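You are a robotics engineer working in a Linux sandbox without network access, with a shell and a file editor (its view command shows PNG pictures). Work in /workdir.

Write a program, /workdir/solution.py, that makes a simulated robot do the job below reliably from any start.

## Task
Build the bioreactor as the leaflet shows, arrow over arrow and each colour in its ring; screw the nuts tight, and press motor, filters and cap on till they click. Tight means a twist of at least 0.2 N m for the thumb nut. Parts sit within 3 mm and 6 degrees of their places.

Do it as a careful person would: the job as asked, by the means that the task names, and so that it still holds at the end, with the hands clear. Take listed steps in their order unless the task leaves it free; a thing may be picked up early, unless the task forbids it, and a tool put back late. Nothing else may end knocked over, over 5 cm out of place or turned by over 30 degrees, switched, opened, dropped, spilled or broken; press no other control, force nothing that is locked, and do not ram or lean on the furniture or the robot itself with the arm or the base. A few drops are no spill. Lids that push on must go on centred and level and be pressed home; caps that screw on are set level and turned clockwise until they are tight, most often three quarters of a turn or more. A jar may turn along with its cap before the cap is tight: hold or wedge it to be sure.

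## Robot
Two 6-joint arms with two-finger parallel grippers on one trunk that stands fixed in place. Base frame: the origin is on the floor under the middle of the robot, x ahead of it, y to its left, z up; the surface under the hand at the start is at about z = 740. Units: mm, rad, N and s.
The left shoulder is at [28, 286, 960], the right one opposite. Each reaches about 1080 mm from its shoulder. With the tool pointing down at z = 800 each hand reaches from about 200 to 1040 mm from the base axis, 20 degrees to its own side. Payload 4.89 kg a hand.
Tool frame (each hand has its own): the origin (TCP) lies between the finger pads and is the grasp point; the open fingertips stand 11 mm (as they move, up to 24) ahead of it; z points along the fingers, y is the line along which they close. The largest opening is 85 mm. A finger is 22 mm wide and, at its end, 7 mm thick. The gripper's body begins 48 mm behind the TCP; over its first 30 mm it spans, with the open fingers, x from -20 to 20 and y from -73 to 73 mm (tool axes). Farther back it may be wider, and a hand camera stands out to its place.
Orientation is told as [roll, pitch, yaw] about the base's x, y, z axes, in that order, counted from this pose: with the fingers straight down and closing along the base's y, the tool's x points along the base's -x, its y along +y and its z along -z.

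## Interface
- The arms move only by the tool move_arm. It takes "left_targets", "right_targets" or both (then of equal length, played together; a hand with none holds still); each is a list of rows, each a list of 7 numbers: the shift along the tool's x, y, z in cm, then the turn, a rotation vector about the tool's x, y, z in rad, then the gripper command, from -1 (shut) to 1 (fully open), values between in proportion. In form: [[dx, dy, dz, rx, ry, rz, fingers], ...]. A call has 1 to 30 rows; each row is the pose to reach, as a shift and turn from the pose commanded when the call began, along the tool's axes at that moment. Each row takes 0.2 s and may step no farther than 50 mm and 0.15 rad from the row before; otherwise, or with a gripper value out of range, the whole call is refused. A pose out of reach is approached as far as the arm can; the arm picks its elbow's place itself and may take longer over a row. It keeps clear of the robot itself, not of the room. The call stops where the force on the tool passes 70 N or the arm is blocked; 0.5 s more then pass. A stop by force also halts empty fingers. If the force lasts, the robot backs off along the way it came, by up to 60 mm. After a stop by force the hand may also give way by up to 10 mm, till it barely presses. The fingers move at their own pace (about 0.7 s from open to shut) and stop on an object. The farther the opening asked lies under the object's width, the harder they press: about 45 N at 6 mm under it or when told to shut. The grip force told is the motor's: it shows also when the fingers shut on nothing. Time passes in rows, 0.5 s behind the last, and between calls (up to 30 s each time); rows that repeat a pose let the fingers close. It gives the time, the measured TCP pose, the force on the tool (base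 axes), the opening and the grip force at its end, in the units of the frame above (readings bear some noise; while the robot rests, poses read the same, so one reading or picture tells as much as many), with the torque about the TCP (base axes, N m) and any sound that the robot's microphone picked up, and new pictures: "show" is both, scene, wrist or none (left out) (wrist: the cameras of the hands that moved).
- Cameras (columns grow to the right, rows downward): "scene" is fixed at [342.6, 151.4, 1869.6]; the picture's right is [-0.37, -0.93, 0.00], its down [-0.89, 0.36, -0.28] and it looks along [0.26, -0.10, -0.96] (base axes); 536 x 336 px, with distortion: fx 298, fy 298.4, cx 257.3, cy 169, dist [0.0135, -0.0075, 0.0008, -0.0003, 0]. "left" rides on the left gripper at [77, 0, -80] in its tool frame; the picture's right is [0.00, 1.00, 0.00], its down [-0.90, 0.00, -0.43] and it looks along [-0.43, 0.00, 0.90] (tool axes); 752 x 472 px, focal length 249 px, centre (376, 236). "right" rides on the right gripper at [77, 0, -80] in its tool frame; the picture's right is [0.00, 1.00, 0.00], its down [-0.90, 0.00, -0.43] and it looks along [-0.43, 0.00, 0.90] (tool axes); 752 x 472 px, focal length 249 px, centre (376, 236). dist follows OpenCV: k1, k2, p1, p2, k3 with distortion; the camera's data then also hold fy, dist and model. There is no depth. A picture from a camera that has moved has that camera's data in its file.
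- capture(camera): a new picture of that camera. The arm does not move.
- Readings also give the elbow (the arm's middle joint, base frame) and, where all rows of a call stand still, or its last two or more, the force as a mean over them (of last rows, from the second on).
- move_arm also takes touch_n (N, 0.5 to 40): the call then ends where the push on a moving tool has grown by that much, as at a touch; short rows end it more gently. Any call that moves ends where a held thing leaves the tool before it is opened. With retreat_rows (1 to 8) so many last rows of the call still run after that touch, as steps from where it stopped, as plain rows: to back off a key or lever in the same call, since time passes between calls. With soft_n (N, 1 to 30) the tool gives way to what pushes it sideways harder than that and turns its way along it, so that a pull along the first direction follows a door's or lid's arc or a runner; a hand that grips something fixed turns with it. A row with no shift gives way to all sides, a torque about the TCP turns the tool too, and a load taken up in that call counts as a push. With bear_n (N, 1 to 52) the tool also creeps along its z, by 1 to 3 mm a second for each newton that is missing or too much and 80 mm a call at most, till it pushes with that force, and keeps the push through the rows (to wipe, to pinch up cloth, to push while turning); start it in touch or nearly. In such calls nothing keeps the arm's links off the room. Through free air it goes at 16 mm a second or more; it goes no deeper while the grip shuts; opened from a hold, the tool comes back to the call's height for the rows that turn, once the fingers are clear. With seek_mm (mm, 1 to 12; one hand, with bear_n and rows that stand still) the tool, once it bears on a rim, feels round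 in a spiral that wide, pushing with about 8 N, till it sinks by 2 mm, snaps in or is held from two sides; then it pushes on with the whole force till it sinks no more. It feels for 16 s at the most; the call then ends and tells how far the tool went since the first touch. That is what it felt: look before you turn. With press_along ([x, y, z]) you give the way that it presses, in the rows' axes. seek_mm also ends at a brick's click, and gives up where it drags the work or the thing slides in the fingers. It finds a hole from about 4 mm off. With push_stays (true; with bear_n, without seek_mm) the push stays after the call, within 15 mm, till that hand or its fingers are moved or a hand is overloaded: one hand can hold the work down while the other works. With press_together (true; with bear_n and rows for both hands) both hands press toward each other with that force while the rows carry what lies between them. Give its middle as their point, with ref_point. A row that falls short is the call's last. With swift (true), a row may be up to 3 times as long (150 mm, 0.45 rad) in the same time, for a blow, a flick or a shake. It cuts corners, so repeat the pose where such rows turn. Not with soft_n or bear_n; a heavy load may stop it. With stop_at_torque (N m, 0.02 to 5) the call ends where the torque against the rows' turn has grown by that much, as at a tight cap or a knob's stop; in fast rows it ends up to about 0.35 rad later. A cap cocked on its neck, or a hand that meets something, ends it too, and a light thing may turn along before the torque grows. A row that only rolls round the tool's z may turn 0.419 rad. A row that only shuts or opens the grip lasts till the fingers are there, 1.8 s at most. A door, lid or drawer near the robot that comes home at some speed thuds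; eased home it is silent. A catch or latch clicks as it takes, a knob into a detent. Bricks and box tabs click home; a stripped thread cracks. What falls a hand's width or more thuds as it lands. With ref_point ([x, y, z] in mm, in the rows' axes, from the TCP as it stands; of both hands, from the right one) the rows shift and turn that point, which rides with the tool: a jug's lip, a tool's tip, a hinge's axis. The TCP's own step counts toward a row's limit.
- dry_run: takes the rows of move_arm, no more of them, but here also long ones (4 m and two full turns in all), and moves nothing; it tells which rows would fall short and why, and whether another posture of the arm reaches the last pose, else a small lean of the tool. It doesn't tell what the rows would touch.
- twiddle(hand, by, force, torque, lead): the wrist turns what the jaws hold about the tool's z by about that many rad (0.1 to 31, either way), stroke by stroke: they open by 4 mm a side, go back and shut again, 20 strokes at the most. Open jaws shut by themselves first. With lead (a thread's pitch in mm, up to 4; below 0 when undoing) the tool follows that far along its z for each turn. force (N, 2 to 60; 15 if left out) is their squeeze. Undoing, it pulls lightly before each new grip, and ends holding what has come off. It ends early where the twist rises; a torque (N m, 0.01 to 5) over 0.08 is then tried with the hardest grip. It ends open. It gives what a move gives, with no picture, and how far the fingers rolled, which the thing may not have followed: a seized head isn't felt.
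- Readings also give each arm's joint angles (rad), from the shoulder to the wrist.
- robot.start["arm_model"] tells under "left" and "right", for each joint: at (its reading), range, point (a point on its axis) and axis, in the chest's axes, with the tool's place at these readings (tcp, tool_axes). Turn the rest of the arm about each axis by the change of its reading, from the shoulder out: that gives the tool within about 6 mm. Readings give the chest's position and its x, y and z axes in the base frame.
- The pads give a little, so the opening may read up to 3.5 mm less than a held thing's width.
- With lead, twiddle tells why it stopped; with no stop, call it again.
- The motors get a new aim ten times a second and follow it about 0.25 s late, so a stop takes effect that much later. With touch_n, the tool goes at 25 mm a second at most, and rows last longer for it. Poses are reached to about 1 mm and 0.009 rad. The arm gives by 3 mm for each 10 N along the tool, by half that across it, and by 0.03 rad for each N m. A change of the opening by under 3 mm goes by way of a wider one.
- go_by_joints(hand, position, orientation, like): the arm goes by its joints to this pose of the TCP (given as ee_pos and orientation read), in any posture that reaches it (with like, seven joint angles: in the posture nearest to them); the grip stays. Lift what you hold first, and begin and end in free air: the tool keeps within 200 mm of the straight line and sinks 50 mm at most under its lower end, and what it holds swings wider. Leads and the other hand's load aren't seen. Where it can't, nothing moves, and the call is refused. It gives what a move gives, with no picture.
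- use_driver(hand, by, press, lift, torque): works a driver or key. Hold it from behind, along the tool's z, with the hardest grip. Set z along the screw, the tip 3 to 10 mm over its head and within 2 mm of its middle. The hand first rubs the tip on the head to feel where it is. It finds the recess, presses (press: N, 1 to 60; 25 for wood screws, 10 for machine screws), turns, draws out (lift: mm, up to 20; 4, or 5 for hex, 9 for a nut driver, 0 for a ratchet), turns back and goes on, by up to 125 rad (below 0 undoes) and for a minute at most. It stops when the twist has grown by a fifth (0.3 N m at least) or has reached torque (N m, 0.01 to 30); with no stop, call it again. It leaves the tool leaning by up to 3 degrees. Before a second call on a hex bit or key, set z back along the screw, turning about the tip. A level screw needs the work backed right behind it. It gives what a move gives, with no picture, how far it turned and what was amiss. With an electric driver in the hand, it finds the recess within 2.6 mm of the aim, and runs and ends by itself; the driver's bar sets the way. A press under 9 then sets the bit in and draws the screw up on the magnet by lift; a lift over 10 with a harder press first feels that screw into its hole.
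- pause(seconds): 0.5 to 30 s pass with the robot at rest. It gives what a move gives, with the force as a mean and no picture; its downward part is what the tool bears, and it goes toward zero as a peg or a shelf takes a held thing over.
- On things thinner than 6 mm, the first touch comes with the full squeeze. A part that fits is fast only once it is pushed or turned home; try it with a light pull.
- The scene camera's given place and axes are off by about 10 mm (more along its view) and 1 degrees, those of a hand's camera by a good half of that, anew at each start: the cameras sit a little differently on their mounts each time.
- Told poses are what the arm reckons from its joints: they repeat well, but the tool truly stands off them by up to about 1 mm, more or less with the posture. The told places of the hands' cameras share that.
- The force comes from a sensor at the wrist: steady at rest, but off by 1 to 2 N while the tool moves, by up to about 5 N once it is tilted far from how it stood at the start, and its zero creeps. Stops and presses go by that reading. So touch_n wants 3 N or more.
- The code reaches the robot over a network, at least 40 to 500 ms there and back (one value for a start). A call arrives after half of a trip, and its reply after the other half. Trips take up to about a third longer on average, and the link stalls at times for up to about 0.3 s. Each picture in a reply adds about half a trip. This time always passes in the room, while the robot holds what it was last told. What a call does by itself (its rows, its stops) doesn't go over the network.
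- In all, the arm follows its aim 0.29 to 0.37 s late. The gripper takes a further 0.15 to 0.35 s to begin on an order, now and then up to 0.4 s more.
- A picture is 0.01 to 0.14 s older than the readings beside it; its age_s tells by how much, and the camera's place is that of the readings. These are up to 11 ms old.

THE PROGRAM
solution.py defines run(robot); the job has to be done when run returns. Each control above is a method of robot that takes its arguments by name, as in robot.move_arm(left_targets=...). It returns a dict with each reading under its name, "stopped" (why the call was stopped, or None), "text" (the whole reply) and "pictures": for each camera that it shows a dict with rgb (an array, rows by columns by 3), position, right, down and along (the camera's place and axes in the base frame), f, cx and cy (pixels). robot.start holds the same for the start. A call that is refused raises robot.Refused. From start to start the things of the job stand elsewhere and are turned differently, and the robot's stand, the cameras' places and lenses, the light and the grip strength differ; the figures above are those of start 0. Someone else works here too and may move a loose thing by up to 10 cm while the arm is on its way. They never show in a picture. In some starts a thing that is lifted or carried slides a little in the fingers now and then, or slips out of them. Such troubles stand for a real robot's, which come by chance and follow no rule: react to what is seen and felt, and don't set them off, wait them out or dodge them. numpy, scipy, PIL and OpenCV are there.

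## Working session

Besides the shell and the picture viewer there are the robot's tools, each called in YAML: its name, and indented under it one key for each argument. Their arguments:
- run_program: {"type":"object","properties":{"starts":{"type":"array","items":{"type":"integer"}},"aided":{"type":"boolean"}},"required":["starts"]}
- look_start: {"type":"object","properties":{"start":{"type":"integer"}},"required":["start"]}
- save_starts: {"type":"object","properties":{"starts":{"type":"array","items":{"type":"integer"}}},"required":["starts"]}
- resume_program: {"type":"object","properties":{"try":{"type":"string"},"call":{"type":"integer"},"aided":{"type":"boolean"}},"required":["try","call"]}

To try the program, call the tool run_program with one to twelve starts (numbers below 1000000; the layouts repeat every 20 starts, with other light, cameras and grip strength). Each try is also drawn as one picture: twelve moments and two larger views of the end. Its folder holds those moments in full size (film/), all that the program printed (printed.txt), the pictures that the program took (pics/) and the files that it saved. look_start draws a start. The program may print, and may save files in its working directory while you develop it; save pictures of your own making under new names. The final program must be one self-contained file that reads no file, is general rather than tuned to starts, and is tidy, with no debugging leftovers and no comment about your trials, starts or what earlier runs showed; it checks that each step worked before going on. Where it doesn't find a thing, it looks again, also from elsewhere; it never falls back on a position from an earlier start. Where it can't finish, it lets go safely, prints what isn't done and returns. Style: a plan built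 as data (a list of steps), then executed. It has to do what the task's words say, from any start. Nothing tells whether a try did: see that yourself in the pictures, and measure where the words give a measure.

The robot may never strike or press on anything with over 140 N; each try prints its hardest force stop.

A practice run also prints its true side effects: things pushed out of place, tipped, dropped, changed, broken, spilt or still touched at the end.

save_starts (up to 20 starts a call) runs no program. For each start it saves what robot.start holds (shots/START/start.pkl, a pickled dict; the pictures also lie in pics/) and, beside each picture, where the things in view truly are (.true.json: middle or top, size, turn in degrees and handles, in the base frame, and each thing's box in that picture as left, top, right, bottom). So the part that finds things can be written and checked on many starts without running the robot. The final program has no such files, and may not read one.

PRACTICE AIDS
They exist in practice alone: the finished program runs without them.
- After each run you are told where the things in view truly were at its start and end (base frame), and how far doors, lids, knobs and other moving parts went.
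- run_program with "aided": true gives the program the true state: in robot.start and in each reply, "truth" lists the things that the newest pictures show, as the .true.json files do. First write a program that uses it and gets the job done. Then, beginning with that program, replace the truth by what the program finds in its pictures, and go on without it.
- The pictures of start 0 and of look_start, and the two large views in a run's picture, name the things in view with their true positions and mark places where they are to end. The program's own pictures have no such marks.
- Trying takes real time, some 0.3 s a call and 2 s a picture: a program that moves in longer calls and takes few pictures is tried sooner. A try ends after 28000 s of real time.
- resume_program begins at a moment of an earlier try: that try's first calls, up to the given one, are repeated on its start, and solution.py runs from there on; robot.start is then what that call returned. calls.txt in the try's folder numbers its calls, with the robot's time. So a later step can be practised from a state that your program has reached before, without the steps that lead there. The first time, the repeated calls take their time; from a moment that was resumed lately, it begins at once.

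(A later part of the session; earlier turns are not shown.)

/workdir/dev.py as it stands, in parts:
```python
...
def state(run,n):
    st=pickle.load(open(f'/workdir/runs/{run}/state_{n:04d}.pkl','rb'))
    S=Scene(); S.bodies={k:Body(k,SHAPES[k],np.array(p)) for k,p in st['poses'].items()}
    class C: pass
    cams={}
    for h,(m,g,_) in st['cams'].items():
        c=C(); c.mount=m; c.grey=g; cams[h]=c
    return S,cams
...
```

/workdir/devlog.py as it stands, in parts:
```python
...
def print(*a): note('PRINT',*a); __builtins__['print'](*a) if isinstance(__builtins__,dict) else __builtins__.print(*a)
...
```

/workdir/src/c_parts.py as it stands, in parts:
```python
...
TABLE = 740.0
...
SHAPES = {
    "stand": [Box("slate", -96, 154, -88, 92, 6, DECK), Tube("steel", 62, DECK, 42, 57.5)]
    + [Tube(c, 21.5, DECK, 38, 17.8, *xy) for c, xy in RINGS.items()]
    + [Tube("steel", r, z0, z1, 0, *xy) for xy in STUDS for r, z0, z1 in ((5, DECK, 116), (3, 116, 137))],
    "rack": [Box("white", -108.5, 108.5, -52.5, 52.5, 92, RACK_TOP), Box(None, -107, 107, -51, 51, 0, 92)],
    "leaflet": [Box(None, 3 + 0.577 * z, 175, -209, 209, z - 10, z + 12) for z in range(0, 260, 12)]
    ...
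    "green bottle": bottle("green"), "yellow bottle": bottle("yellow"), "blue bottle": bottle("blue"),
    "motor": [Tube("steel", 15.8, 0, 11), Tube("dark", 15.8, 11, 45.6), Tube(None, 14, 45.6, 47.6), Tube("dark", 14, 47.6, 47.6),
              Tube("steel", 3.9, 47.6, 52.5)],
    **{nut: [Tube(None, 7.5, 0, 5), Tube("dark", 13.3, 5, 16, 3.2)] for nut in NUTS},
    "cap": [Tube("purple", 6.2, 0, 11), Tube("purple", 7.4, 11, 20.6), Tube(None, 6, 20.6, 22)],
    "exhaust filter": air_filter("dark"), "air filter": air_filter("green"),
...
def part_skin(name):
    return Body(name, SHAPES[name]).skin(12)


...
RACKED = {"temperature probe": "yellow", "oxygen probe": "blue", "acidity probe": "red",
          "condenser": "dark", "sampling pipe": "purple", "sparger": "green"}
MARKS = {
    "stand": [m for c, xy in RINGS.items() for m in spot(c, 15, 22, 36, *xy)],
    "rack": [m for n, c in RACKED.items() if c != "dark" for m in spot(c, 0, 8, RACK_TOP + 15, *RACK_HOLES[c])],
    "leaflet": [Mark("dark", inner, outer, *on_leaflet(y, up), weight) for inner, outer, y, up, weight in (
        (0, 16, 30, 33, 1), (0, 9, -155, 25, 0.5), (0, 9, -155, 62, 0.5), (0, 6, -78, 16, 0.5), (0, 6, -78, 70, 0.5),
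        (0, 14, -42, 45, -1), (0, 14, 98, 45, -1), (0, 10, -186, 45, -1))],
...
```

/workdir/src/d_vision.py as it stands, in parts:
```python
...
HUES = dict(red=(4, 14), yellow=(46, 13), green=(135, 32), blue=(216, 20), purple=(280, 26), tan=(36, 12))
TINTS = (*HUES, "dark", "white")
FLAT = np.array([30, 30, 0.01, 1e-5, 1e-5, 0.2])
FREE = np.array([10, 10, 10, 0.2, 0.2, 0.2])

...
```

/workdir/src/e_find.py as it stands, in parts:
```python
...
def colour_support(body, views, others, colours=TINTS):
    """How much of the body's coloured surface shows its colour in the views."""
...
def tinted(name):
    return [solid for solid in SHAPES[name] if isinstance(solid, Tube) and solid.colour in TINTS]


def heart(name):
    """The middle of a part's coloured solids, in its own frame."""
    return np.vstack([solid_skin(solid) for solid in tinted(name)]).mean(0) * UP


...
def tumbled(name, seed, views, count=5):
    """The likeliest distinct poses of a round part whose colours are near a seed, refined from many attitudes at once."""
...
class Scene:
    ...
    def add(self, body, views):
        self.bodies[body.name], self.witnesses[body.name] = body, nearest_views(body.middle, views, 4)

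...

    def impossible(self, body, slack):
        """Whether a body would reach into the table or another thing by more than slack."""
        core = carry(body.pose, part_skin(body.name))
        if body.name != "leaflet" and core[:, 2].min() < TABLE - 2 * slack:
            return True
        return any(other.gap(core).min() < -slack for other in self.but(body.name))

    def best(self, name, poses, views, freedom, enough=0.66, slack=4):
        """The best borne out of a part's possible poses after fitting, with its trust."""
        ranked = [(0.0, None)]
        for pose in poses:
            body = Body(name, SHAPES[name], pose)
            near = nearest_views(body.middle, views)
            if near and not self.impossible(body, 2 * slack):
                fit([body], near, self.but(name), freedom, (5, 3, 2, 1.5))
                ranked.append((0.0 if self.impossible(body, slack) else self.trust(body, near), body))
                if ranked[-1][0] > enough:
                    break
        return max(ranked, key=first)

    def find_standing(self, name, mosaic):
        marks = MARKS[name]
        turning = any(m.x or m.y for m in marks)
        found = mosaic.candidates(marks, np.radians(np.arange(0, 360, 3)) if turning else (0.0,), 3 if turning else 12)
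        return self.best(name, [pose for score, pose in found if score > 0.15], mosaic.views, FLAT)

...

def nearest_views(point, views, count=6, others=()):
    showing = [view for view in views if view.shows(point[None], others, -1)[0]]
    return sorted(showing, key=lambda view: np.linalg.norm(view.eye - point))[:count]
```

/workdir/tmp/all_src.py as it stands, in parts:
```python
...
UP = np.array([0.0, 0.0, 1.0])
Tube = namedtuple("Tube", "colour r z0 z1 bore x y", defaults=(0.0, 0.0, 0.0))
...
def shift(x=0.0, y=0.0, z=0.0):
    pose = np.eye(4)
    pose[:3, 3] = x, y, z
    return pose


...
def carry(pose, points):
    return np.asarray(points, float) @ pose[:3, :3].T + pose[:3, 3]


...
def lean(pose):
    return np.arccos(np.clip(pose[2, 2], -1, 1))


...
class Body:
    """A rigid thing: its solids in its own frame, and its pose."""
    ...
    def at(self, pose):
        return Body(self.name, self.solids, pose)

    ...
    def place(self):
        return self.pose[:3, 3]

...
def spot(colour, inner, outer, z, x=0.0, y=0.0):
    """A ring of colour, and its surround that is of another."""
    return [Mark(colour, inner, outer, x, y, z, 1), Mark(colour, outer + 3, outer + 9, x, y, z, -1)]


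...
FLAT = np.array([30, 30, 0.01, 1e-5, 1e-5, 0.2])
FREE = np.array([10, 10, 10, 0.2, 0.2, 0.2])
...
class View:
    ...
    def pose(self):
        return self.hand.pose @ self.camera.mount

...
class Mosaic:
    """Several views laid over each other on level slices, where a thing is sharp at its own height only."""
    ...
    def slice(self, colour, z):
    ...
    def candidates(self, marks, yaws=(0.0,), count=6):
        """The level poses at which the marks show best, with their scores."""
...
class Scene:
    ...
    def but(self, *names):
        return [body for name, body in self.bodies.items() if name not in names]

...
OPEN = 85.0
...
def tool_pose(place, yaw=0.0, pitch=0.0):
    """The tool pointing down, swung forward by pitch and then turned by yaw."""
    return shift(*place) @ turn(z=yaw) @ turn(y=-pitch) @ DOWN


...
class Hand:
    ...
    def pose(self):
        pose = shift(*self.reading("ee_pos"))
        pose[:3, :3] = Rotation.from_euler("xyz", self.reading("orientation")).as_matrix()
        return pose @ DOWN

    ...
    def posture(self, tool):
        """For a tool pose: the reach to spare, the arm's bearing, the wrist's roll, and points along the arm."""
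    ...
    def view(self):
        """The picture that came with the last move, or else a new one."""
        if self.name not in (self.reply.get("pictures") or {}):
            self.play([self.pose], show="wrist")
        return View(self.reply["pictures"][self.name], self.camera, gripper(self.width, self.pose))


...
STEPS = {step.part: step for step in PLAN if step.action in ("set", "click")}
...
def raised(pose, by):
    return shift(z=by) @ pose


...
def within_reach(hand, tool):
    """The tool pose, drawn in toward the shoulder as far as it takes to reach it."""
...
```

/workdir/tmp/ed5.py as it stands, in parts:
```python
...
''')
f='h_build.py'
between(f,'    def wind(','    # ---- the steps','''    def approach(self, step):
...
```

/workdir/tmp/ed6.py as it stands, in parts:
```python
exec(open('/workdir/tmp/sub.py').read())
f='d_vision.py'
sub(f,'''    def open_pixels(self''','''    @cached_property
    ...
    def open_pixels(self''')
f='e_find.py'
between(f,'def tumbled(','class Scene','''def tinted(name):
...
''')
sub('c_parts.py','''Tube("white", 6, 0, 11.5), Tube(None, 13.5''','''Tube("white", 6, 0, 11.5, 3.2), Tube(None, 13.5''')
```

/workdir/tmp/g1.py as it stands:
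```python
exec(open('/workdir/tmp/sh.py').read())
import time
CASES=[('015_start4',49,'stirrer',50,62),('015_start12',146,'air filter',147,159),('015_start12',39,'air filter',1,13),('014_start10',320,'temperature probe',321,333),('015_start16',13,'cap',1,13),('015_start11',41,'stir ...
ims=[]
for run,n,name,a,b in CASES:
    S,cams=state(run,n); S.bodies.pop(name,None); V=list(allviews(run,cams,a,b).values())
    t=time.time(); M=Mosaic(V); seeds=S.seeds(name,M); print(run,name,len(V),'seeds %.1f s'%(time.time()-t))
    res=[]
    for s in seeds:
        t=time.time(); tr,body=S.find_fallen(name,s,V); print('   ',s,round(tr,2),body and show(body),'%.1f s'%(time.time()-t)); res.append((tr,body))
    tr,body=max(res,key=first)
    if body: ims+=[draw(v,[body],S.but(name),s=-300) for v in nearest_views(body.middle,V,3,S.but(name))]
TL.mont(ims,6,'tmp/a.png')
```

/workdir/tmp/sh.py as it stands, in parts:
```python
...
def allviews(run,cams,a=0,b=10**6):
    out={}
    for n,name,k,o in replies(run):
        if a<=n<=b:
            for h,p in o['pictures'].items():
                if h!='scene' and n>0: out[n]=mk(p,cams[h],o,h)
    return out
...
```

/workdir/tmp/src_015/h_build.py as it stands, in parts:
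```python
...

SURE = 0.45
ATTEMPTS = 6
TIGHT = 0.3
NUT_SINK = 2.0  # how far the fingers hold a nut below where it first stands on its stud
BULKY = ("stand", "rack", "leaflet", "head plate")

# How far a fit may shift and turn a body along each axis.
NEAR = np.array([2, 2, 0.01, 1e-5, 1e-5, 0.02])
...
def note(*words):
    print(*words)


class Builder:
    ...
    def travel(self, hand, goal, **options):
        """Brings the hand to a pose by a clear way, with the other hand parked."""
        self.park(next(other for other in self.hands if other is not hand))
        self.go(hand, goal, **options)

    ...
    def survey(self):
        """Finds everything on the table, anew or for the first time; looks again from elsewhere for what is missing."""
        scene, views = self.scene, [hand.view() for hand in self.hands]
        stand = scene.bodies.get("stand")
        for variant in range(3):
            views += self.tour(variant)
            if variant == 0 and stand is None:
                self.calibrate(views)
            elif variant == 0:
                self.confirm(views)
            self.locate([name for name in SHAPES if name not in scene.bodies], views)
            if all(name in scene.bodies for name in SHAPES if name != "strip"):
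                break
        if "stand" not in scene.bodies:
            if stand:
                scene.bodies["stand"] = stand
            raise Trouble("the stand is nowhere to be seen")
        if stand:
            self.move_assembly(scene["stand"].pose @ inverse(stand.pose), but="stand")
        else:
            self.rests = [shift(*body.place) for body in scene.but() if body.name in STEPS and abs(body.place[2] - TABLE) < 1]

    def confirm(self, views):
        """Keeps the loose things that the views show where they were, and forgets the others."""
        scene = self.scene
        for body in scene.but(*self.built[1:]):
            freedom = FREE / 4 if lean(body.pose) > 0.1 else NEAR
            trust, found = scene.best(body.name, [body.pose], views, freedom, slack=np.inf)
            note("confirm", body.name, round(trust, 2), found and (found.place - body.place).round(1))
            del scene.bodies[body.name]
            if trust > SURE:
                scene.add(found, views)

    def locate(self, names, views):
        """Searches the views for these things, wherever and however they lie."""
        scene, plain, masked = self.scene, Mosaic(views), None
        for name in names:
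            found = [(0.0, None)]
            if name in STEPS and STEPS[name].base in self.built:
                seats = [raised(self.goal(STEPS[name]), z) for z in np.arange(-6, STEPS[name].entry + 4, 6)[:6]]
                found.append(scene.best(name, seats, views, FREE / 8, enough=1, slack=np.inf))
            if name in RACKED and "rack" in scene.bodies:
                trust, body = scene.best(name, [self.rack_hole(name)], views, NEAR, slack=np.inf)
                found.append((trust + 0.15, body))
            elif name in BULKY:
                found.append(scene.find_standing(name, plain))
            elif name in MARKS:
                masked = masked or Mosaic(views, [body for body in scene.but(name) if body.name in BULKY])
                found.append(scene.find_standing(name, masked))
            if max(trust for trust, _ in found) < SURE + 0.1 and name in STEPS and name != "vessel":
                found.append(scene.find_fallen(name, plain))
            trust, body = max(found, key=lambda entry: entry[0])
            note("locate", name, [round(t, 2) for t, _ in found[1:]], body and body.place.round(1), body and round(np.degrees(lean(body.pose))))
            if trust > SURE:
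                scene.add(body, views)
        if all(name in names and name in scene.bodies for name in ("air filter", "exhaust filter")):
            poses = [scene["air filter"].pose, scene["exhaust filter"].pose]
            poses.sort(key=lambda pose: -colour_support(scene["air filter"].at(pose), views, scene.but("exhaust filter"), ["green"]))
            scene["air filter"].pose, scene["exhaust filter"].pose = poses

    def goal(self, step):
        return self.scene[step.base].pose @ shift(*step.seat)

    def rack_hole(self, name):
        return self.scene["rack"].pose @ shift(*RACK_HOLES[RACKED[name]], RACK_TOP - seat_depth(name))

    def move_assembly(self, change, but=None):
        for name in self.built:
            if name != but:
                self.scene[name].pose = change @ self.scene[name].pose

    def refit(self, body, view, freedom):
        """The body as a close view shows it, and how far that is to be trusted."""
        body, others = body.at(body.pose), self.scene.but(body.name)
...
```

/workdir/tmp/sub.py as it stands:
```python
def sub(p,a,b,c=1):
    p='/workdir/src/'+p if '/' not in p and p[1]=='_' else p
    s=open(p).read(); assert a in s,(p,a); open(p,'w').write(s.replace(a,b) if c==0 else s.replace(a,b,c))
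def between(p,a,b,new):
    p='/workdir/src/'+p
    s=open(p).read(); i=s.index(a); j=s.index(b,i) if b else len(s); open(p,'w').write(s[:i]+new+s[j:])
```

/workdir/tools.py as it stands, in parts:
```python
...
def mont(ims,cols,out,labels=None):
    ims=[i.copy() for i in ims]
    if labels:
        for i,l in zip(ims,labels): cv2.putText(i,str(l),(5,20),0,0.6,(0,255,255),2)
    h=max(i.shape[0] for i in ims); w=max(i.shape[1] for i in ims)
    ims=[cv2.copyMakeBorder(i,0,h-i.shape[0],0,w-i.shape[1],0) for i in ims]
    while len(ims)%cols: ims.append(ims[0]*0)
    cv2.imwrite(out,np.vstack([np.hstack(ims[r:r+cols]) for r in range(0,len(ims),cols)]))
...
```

View /workdir/tmp/a.png

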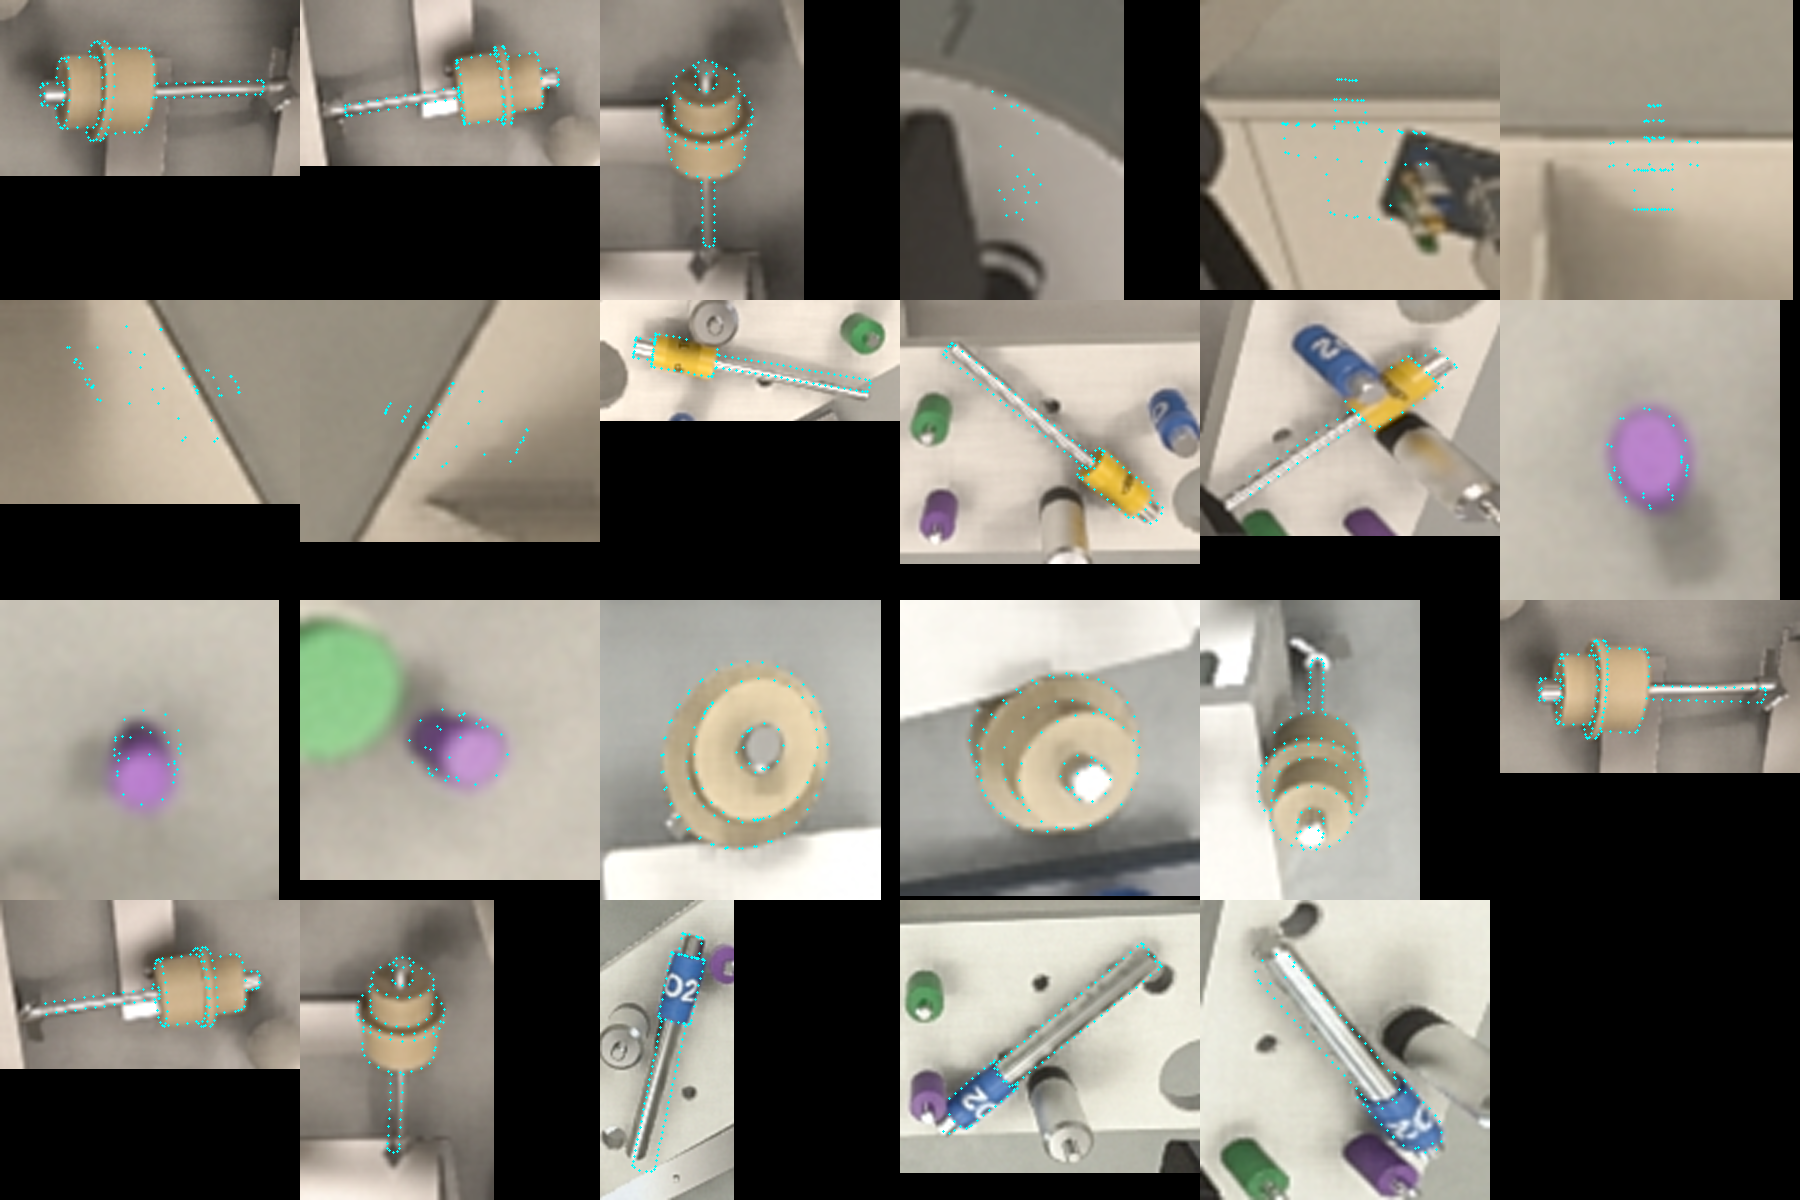

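```bash
cd /workdir && cat > tmp/g2.py <<'E'
exec(open('/workdir/tmp/sh.py').read())
import time
for run,n,name,a,b in [('015_start12',146,'air filter',147,159),('015_start12',39,'air filter',1,13)]:
    S,cams=state(run,n); S.bodies.pop(name,None); V=list(allviews(run,cams,a,b).values())
    t=time.time(); M=Mosaic(V,S.but()); print(time.time()-t)
    ims=[]
    for c in ('green','white','glass'):
        for z in (8,18):
            C=M.candidates(spot(c,0,14,z),count=6)
            print(c,z,[(round(float(s),2),p[:2,3].round().tolist()) for s,p in C])
        im=M.slice(c,12); ims.append(cv2.cvtColor((255*np.clip(im,0,1)).astype(np.uint8).T[::-1,::-1].copy(),cv2.COLOR_GRAY2BGR))
TL.mont(ims,3,'tmp/a.png')
E
python3 tmp/g2.py
```

```text
0.4114840030670166
green 8 [(0.07, [508.0, -335.0]), (0.01, [502.0, -318.0]), (0.01, [518.0, -350.0]), (0.0, [670.0, -338.0]), (0.0, [815.0, -342.0]), (0.0, [835.0, -322.0])]
green 18 [(0.06, [510.0, -332.0]), (0.02, [515.0, -315.0]), (0.01, [525.0, -342.0]), (0.0, [495.0, -320.0]), (0.0, [818.0, -335.0]), (0.0, [588.0, -338.0])]
white 8 [(0.54, [1138.0, -552.0]), (0.53, [1138.0, -168.0]), (0.44, [1138.0, -515.0]), (0.43, [1138.0, -340.0]), (0.43, [1138.0, -390.0]), (0.43, [1138.0, -312.0])]
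white 18 [(0.43, [505.0, -338.0]), (0.31, [1125.0, -548.0]), (0.29, [1135.0, -170.0]), (0.28, [775.0, -75.0]), (0.27, [1125.0, -505.0]), (0.26, [1122.0, -452.0])]
glass 8 [(0.48, [685.0, 55.0]), (0.45, [1045.0, 338.0]), (0.42, [598.0, -430.0]), (0.42, [525.0, -490.0]), (0.38, [1045.0, -468.0]), (0.37, [1042.0, -575.0])]
glass 18 [(0.45, [1035.0, 340.0]), (0.44, [595.0, -428.0]), (0.4, [528.0, -485.0]), (0.38, [1035.0, -478.0]), (0.37, [508.0, -338.0]), (0.36, [1035.0, -498.0])]
0.3926572799682617
green 8 [(0.07, [505.0, -338.0]), (0.02, [510.0, -320.0]), (0.01, [522.0, -342.0]), (0.0, [355.0, -330.0]), (0.0, [612.0, -332.0]), (0.0, [468.0, -335.0])]
green 18 [(0.06, [510.0, -332.0]), (0.01, [525.0, -342.0]), (0.01, [505.0, -315.0]), (0.0, [408.0, -332.0]), (0.0, [812.0, -328.0]), (0.0, [435.0, -328.0])]
white 8 [(0.62, [1138.0, -168.0]), (0.49, [1138.0, -455.0]), (0.48, [1138.0, -210.0]), (0.48, [1138.0, -280.0]), (0.47, [1138.0, -255.0]), (0.47, [1138.0, -318.0])]
white 18 [(0.44, [505.0, -338.0]), (0.4, [1138.0, -170.0]), (0.3, [955.0, -62.0]), (0.3, [1125.0, -500.0]), (0.29, [960.0, -42.0]), (0.28, [1125.0, -450.0])]
glass 8 [(0.48, [688.0, 55.0]), (0.48, [598.0, -425.0]), (0.45, [1045.0, 338.0]), (0.44, [628.0, 55.0]), (0.44, [575.0, 55.0]), (0.43, [685.0, -485.0])]
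glass 18 [(0.45, [1035.0, 342.0]), (0.45, [598.0, -420.0]), (0.4, [620.0, 58.0]), (0.4, [505.0, -565.0]), (0.38, [1035.0, -572.0]), (0.37, [690.0, -485.0])]
```

View /workdir/tmp/a.png

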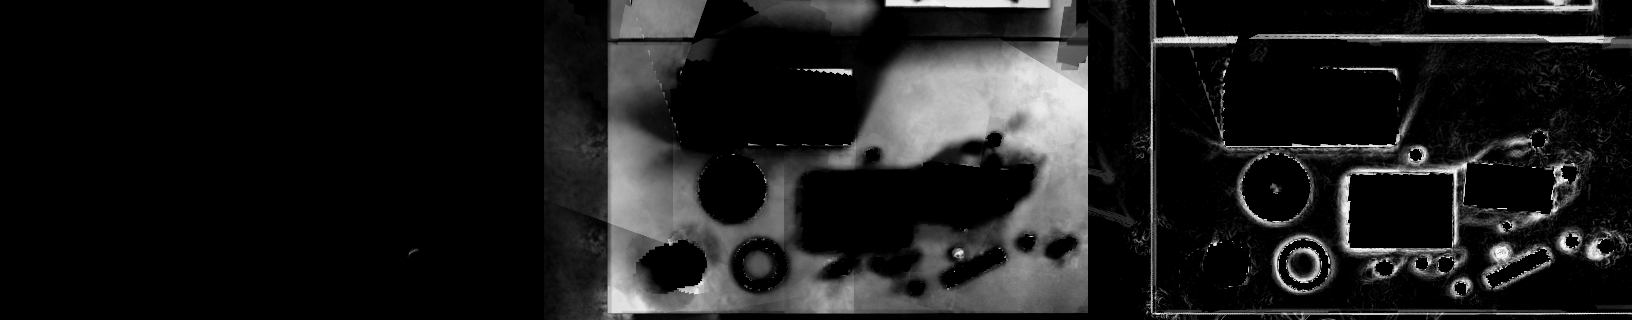

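```bash
cd /workdir && cat > tmp/ed7.py <<'E'
exec(open('/workdir/tmp/sub.py').read())
sub('c_parts.py','"motor": [Tube("steel", 15.8, 0, 11), ','"motor": [Tube("steel", 15.8, 0, 11, 5), ')
sub('c_parts.py','"cap": [Tube("purple", 6.2, 0, 11), ','"cap": [Tube("purple", 6.2, 0, 11, 3.2), ')
between('e_find.py','    def impossible(','    def best(','''    def impossible(self, body, slack):
        """Whether a body would reach into the table or another thing, or hang in the air, by more than slack allows."""
        core = carry(body.pose, part_skin(body.name))
        gaps = [other.gap(core).min() for other in self.but(body.name)] + [(core[:, 2].min() - TABLE) / 2]
        return body.name != "leaflet" and not -slack < min(gaps) < 2 * slack

''')
between('e_find.py','    def find_standing(','def nearest_views','''    def find_standing(self, name, mosaic, lifts=(0,)):
        """The best borne out pose of a part that stands on the table, or about level at some heights above it."""
        turning, found = any(m.x or m.y for m in MARKS[name]), []
        yaws = np.radians(np.arange(0, 360, 3)) if turning else (0.0,)
        for z in lifts:
            marks = [mark._replace(z=mark.z + z) for mark in MARKS[name]]
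            found += [(score, shift(z=z) @ pose) for score, pose in mosaic.candidates(marks, yaws, 3 if turning else 12)]
        poses = [pose for score, pose in sorted(found, key=first, reverse=True)[:12] if score > 0.15]
        return self.best(name, poses, mosaic.views, FREE / 2 if any(lifts) else FLAT)

    def seeds(self, name, mosaic):
        """Places where one of a part's colours shows and no known thing is."""
        radius, seeds = max(solid.r for solid in tinted(name)), []
        for colour in sorted({solid.colour for solid in tinted(name)}):
            found, enough = [], len(seeds) + 4
            for z in (8, 18, 32, 50, 70, 90, 115, 135, 160):
                marks = spot(colour, radius - 13 if radius > 30 else 0, radius, z)
                found += [(score, pose[:3, 3] + z * UP) for score, pose in mosaic.candidates(marks, count=12)]
            for score, seed in sorted(found, key=first, reverse=True):
                gap = min([seed[2] - TABLE] + [other.gap(seed[None])[0] for other in self.but(name)])
                new = all(np.linalg.norm(seed - other) > 30 for other in seeds)
                if new and score > 0.03 and 3 < gap < 120 and seed[0] < 1040 and len(seeds) < enough:
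                    seeds.append(seed)
        return seeds

    def find_fallen(self, name, seed, views):
        """The best borne out pose of a round part that is any way up near a seed, with its trust."""
        near = nearest_views(seed, views, 4, self.but(name))
        if len(near) < 2:
            return 0.0, None
        trust, body = self.best(name, [shift(*seed[:2], TABLE)] * (name in MARKS), near, FLAT)
        fallen = self.best(name, tumbled(name, seed, near), near, FREE / 2, enough=1)
        return fallen if fallen[0] > trust + 0.08 else (trust, body)


''')
sub('h_build.py','''            self.locate([name for name in SHAPES if name not in scene.bodies], views)
''','''            self.locate([name for name in SHAPES if name not in scene.bodies], views)
            for name in STEPS:
                if name not in scene.bodies and name != "vessel":
                    self.search(name, views)
            self.sort_filters(views)
''')
between('h_build.py','    def locate(','    def goal(','''    def locate(self, names, views):
        """Looks for these things in their seats, in the rack, and standing anywhere on the table."""
        scene, plain, masked = self.scene, Mosaic(views), None
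        for name in names:
            found = [(0.0, None)]
            if name in STEPS and STEPS[name].base in self.built:
                seats = [raised(self.goal(STEPS[name]), z) for z in np.arange(-6, STEPS[name].entry + 4, 6)[:6]]
                found.append(scene.best(name, seats, views, FREE / 8, enough=1, slack=np.inf))
            if name in RACKED and "rack" in scene.bodies:
                trust, body = scene.best(name, [self.rack_hole(name)], views, NEAR, slack=np.inf)
                found.append((trust + 0.15, body))
            elif name in BULKY:
                found.append(scene.find_standing(name, plain))
            elif name in MARKS:
                masked = masked or Mosaic(views, [body for body in scene.but(name) if body.name in BULKY])
                found.append(scene.find_standing(name, masked))
            trust, body = max(found, key=first)
            note("locate", name, [round(t, 2) for t, _ in found[1:]], body and body.place.round(1), body and round(np.degrees(lean(body.pose))))
            if trust > (PLAIN if name in STEPS and name != "vessel" else SURE):
                scene.add(body, views)

    def inspect(self, point):
        """Close views of a place from all round."""
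        hand, views = max(self.hands, key=lambda h: h.side * point[1]), []
        hand.opening = OPEN
        for yaw in hand.posture(tool_pose(point)).bearing + np.radians([-135, -45, 45, 135]):
            tool = within_reach(hand, tool_pose(point + 75 * UP, yaw))
            while hand.gaps(tool, OPEN, self.scene.but()).min() < 15 and tool[2, 3] < TABLE + 400:
                tool = within_reach(hand, raised(tool, 15))
            self.travel(hand, tool, show="wrist")
            views.append(hand.view())
        return views

    def search(self, name, views):
        """Looks closely at the likeliest places for a part that has fallen, however it lies."""
        scene, mosaic = self.scene, Mosaic(views, self.scene.but())
        if name == "head plate":
            found = [scene.find_standing(name, mosaic, range(0, 150, 12))]
        else:
            found = [scene.find_fallen(name, seed, views) for seed in scene.seeds(name, mosaic)]
        for trust, body in sorted(found, key=first, reverse=True)[:2]:
            note("search", name, round(trust, 2), body and body.place.round(1), body and round(np.degrees(lean(body.pose))))
            if trust > 0.3:
                close = self.inspect(body.middle)
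                again = [scene.best(name, [body.pose], close, FREE / 2)]
                if body.round:
                    again = [scene.find_fallen(name, carry(body.pose, heart(name)), close), (again[0][0] - 0.08, again[0][1])]
                trust, body = max(again, key=first)
                note("  close", [round(t, 2) for t, _ in again], body and body.place.round(1), body and round(np.degrees(lean(body.pose))))
                if trust > SURE:
                    return scene.add(body, close)

    def sort_filters(self, views):
        """The two filters are alike but for their rims: the greener one is the air filter."""
        scene, names = self.scene, ("air filter", "exhaust filter")
        if all(name in scene.bodies and name not in self.built for name in names):
            green = [colour_support(scene[names[0]].at(scene[name].pose), views, scene.but(name), ["green"]) for name in names]
            if green[1] > green[0]:
                first_pose, second_pose = (scene[name].pose for name in names)
                scene[names[0]].pose, scene[names[1]].pose = second_pose, first_pose
                scene.witnesses.update(zip(names, [scene.witnesses[name] for name in names[::-1]]))

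''')
sub('h_build.py','SURE = 0.45\n','SURE, PLAIN = 0.45, 0.55  # the trust from which a thing counts as found, and from which it needs no closer look\n')
E
python3 tmp/ed7.py && sed -i 's/M=Mosaic(V);/M=Mosaic(V,S.but());/' tmp/g1.py && python3 tmp/g1.py; grep -h "locate" runs/01[345]*/calls.log | awk '{print}' | sed 's/>> locate//' | awk -F'[][]' '{n=$1; split($2,a,","); m=0; for(i in a){gsub(/np.float64\(|\)/,"",a[i]); if(a[i]+0>m)m=a[i]+0}; if(m<0.62) print n,m}' | sort | head -70
```

```text
015_start4 stirrer 11 seeds 1.2 s
    [ 665.  -152.5  772. ] 0.66 stirrer: [ 759.47 -151.51  754.54] yaw -178.70 lean 81.48 0.9 s
    [585. -95. 900.] 0.16 stirrer: [615.88 -89.65 822.33] yaw -168.90 lean 24.79 0.4 s
    [587.5 -35.  900. ] 0.0 None 0.4 s
    [517.5 547.5 855. ] 0.05 stirrer: [517.4  541.42 740.  ] yaw -0.00 lean 0.00 0.3 s
015_start12 air filter 12 seeds 1.5 s
    [ 507.5 -335.   748. ] 0.6 air filter: [ 517.08 -331.31  739.9 ] yaw -160.10 lean 43.41 1.0 s
    [1017.5  -37.5  900. ] 0.15 air filter: [1018.61  -34.04  740.  ] yaw 0.00 lean 0.00 0.3 s
    [ 570.  -322.5  855. ] 0.01 air filter: [ 571.63 -325.9   740.  ] yaw -0.00 lean 0.00 0.5 s
    [ 530.  -327.5  790. ] 0.14 air filter: [ 530.6  -327.48  740.  ] yaw 0.00 lean 0.00 0.7 s
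    [785.  -72.5 772. ] 0.25 air filter: [790.28 -91.68 769.16] yaw 87.31 lean 73.43 0.7 s
    [827.5 -92.5 830. ] 0.12 air filter: [830.76 -92.19 740.  ] yaw 0.00 lean 0.00 0.6 s
    [ 845. -100.  855.] 0.08 air filter: [843.08 -93.47 740.  ] yaw -0.00 lean 0.00 0.5 s
    [780. -40. 810.] 0.25 air filter: [794.18 -49.72 798.31] yaw 166.12 lean 87.90 0.8 s
015_start12 air filter 11 seeds 1.8 s
    [ 505.  -337.5  748. ] 0.63 air filter: [ 517.18 -331.99  740.08] yaw -160.17 lean 42.53 1.0 s
    [ 585. -320.  875.] 0.03 air filter: [ 588.8 -328.   740. ] yaw -0.00 lean 0.00 0.5 s
    [1020.  -30.  900.] 0.17 air filter: [1019.6   -29.98  740.  ] yaw -0.00 lean 0.00 0.3 s
    [ 530.  -327.5  790. ] 0.13 air filter: [ 530.58 -327.72  740.  ] yaw -0.00 lean 0.00 0.7 s
    [467.5 292.5 900. ] 0.08 air filter: [472.21 292.47 740.  ] yaw -0.00 lean 0.00 0.4 s
    [1017.5 -445.   855. ] 0.13 air filter: [1018.74 -450.39  740.  ] yaw 0.00 lean 0.00 0.4 s
    [1015.  -552.5  855. ] 0.14 air filter: [1017.32 -547.06  740.  ] yaw 0.00 lean 0.00 0.3 s
    [715. 105. 875.] 0.0 air filter: [712.02 107.   740.  ] yaw 0.00 lean 0.00 0.5 s
014_start10 temperature probe 12 seeds 1.2 s
    air filter  0.4
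    air filter  0.4
    air filter  0.41
    air filter  0.41
    air filter  0.41
    air filter  0.42
    air filter  0.42
    air filter  0.42
    air filter  0.43
    air filter  0.43
    air filter  0.43
    air filter  0.43
    air filter  0.44
    air filter  0.44
    air filter  0.45
    air filter  0.47
    cap  0.57
    cap  0.57
    cap  0.57
    cap  0.6
    cap  0.61
    cap  0.61
    cap  0.61
    condenser  0.56
    condenser  0.57
    condenser  0.58
    condenser  0.58
    condenser  0.59
    condenser  0.6
    condenser  0.6
    condenser  0.61
    leaflet  0.53
    leaflet  0.54
    leaflet  0.56
    leaflet  0.57
    motor  0.47
    sampling pipe  0.58
    sampling pipe  0.59
    sampling pipe  0.61
    sparger  0.54
    sparger  0.54
    sparger  0.55
    sparger  0.56
    sparger  0.56
    sparger  0.56
    sparger  0.56
    sparger  0.57
    sparger  0.57
    sparger  0.57
    sparger  0.58
    sparger  0.58
    sparger  0.59
    sparger  0.59
    sparger  0.59
    sparger  0.6
    stirrer  0.27
    stirrer  0.28
    stirrer  0.29
    stirrer  0.29
    stirrer  0.3
    stirrer  0.3
    stirrer  0.31
    stirrer  0.31
    stirrer  0.32
    stirrer  0.32
    stirrer  0.33
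    stirrer  0.33
    stirrer  0.33
    stirrer  0.33
    stirrer  0.35Traceback (most recent call last):
  File "/workdir/tmp/g1.py", line 11, in <module>
    tr,body=max(res,key=first)
            ~~~^^^^^^^^^^^^^^^
ValueError: max() iterable argument is empty
```

View /workdir/tmp/a.png

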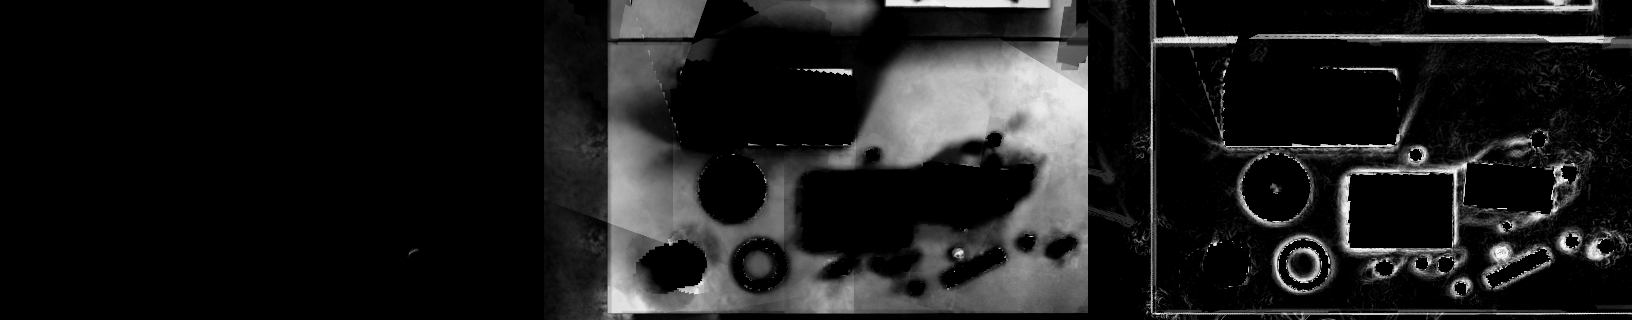

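```bash
cd /workdir && cat > tmp/ed8.py <<'E'
exec(open('/workdir/tmp/sub.py').read())
between('e_find.py','    def seeds(','    def find_fallen(','''    def alike(self, colour):
        """Whatever of the known things may pass for this colour."""
        colours, found = LOOKALIKES.get(colour, (colour,)), []
        for body in self.but():
            solids = [s for s in body.solids if s.colour in colours or colour == "white" or body.name == "leaflet"]
            found += [Body(body.name, solids, body.pose)] if solids else []
        return found

    def seeds(self, name, views):
        """Places where one of a part's colours shows and no known thing is."""
        radius, seeds = max(solid.r for solid in tinted(name)), []
        for colour in sorted({solid.colour for solid in tinted(name)}):
            mosaic, found, enough = Mosaic(views, self.alike(colour)), [], len(seeds) + 4
            for z in (8, 18, 32, 50, 70, 90, 115, 135, 160):
                marks = spot(colour, radius - 13 if radius > 30 else 0, radius, z)
                found += [(score, pose[:3, 3] + z * UP) for score, pose in mosaic.candidates(marks, count=12)]
            for score, seed in sorted(found, key=first, reverse=True):
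                gap = min([seed[2] - TABLE] + [other.gap(seed[None])[0] for other in self.but(name)])
                new = all(np.linalg.norm(seed - other) > 30 for other in seeds)
                if new and score > 0.03 and 3 < gap < 120 and seed[0] < 1040 and len(seeds) < enough:
                    seeds.append(seed)
        return seeds

''')
sub('d_vision.py','TINTS = (*HUES, "dark", "white")\n','TINTS = (*HUES, "dark", "white")\nLOOKALIKES = dict(dark=("dark", "slate"), tan=("tan", "yellow"), yellow=("yellow", "tan"))\n')
sub('h_build.py','''        scene, mosaic = self.scene, Mosaic(views, self.scene.but())
        if name == "head plate":
            found = [scene.find_standing(name, mosaic, range(0, 150, 12))]
        else:
            found = [scene.find_fallen(name, seed, views) for seed in scene.seeds(name, mosaic)]
''','''        scene = self.scene
        if name == "head plate":
            found = [scene.find_standing(name, Mosaic(views), range(0, 150, 12))]
        else:
            found = [scene.find_fallen(name, seed, views) for seed in scene.seeds(name, views)]
''')
sub('h_build.py','''                found.append(scene.find_standing(name, masked))
''','''                trust, body = scene.find_standing(name, masked)
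                found.append((trust - 0.1 * (name in TUMBLERS), body))
''')
sub('h_build.py','''            if trust > (PLAIN if name in STEPS and name != "vessel" else SURE):''','''            if trust > SURE:''')
sub('h_build.py','SURE, PLAIN = 0.45, 0.55  # the trust from which a thing counts as found, and from which it needs no closer look\n','SURE = 0.45\n')
sub('h_build.py','''            for name in STEPS:
                if name not in scene.bodies and name != "vessel":
''','''            for name in TUMBLERS:
                if name not in scene.bodies:
''')
sub('h_build.py','BULKY = ("stand", "rack", "leaflet", "head plate")\n','BULKY = ("stand", "rack", "leaflet", "head plate")\nTUMBLERS = [name for name in STEPS if name != "vessel"]\n')
E
python3 tmp/ed8.py && sed -i 's/M=Mosaic(V,S.but()); seeds=S.seeds(name,M)/seeds=S.seeds(name,V)/' tmp/g1.py && python3 tmp/g1.py
```

```text
015_start4 stirrer 11 seeds 0.9 s
    [ 665.  -152.5  772. ] 0.66 stirrer: [ 759.47 -151.51  754.54] yaw -178.70 lean 81.48 0.9 s
    [517.5 547.5 855. ] 0.05 stirrer: [517.4  541.42 740.  ] yaw -0.00 lean 0.00 0.3 s
    [ 987.5 -532.5  855. ] 0.08 stirrer: [ 988.86 -534.61  740.  ] yaw -0.00 lean 0.00 0.2 s
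    [ 980. -660.  790.] 0.0 None 0.0 s
015_start12 air filter 12 seeds 1.6 s
    [1017.5  -37.5  900. ] 0.15 air filter: [1018.61  -34.04  740.  ] yaw 0.00 lean 0.00 0.2 s
    [ 507.5 -335.   748. ] 0.6 air filter: [ 517.08 -331.31  739.9 ] yaw -160.10 lean 43.41 0.9 s
    [ 530. -325.  790.] 0.13 air filter: [ 528.34 -323.17  740.  ] yaw 0.00 lean 0.00 0.7 s
    [785.  -72.5 772. ] 0.25 air filter: [790.28 -91.68 769.16] yaw 87.31 lean 73.43 0.8 s
    [827.5 -92.5 830. ] 0.12 air filter: [830.76 -92.19 740.  ] yaw 0.00 lean 0.00 0.6 s
    [ 845. -100.  855.] 0.08 air filter: [843.08 -93.47 740.  ] yaw -0.00 lean 0.00 0.5 s
    [780. -40. 810.] 0.25 air filter: [794.18 -49.72 798.31] yaw 166.12 lean 87.90 0.8 s
015_start12 air filter 11 seeds 1.8 s
    [ 505.  -337.5  748. ] 0.63 air filter: [ 517.18 -331.99  740.08] yaw -160.17 lean 42.53 1.0 s
    [ 657.5 -212.5  772. ] 0.0 None 0.4 s
    [1020.  -30.  900.] 0.17 air filter: [1019.6   -29.98  740.  ] yaw -0.00 lean 0.00 0.2 s
    [ 530.  -327.5  790. ] 0.13 air filter: [ 530.58 -327.72  740.  ] yaw -0.00 lean 0.00 0.6 s
    [467.5 292.5 900. ] 0.08 air filter: [472.21 292.47 740.  ] yaw -0.00 lean 0.00 0.3 s
    [1017.5 -445.   855. ] 0.13 air filter: [1018.74 -450.39  740.  ] yaw 0.00 lean 0.00 0.4 s
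    [1015.  -552.5  855. ] 0.14 air filter: [1017.32 -547.06  740.  ] yaw 0.00 lean 0.00 0.4 s
    [715. 105. 875.] 0.0 air filter: [712.02 107.   740.  ] yaw 0.00 lean 0.00 0.5 s
014_start10 temperature probe 12 seeds 0.8 s
    [ 867.5 -380.   855. ] 0.69 temperature probe: [ 803.81 -457.91  851.96] yaw 52.62 lean 87.20 0.7 s
    [ 875. -390.  900.] 0.3 temperature probe: [ 838.6  -448.21  955.59] yaw -115.84 lean 136.34 0.5 s
    [ 837.5 -395.   900. ] 0.0 None 0.4 s
    [ 912.5 -365.   790. ] 0.0 None 0.0 s
015_start16 cap 11 seeds 0.7 s
    [ 607.5 -155.   748. ] 0.48 cap: [ 606.43 -155.39  740.  ] yaw 0.00 lean 0.00 0.8 s
    [660. -25. 875.] 0.06 cap: [659.92 -26.49 740.  ] yaw 0.00 lean 0.00 0.4 s
    [667.5   2.5 900. ] 0.0 None 0.0 s
    [ 607.5 -162.5  810. ] 0.22 cap: [ 610.93 -165.57  740.  ] yaw -0.00 lean 0.00 0.4 s
015_start11 stirrer 11 seeds 0.8 s
    [ 670. -180.  855.] 0.75 stirrer: [ 669.99 -181.58  751.31] yaw -87.08 lean 1.09 1.1 s
    [957.5 482.5 900. ] 0.0 None 0.0 s
    [695. -85. 900.] 0.0 None 0.5 s
    [390. 520. 810.] 0.0 None 0.0 s
015_start4 stirrer 11 seeds 0.8 s
    [ 665.  -152.5  772. ] 0.52 stirrer: [ 761.69 -153.51  770.11] yaw 1.27 lean 90.36 0.8 s
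    [ 977.5 -660.   790. ] 0.0 None 0.0 s
    [665. 640. 855.] 0.02 stirrer: [663.46 639.23 740.  ] yaw -0.00 lean 0.00 0.2 s
    [1022.5 -492.5  855. ] 0.02 stirrer: [1023.52 -492.67  740.  ] yaw -0.00 lean 0.00 0.2 s
014_start3 oxygen probe 12 seeds 0.5 s
    [ 870.  -392.5  855. ] 0.58 oxygen probe: [ 805.1  -334.18  863.5 ] yaw 138.66 lean 95.22 0.4 s
    [ 885. -405.  900.] 0.35 oxygen probe: [ 816.62 -348.61  849.75] yaw -38.62 lean 64.07 0.4 s
    [ 845. -400.  900.] 0.0 None 0.4 s
    [ 925. -400.  790.] 0.0 None 0.0 s
```

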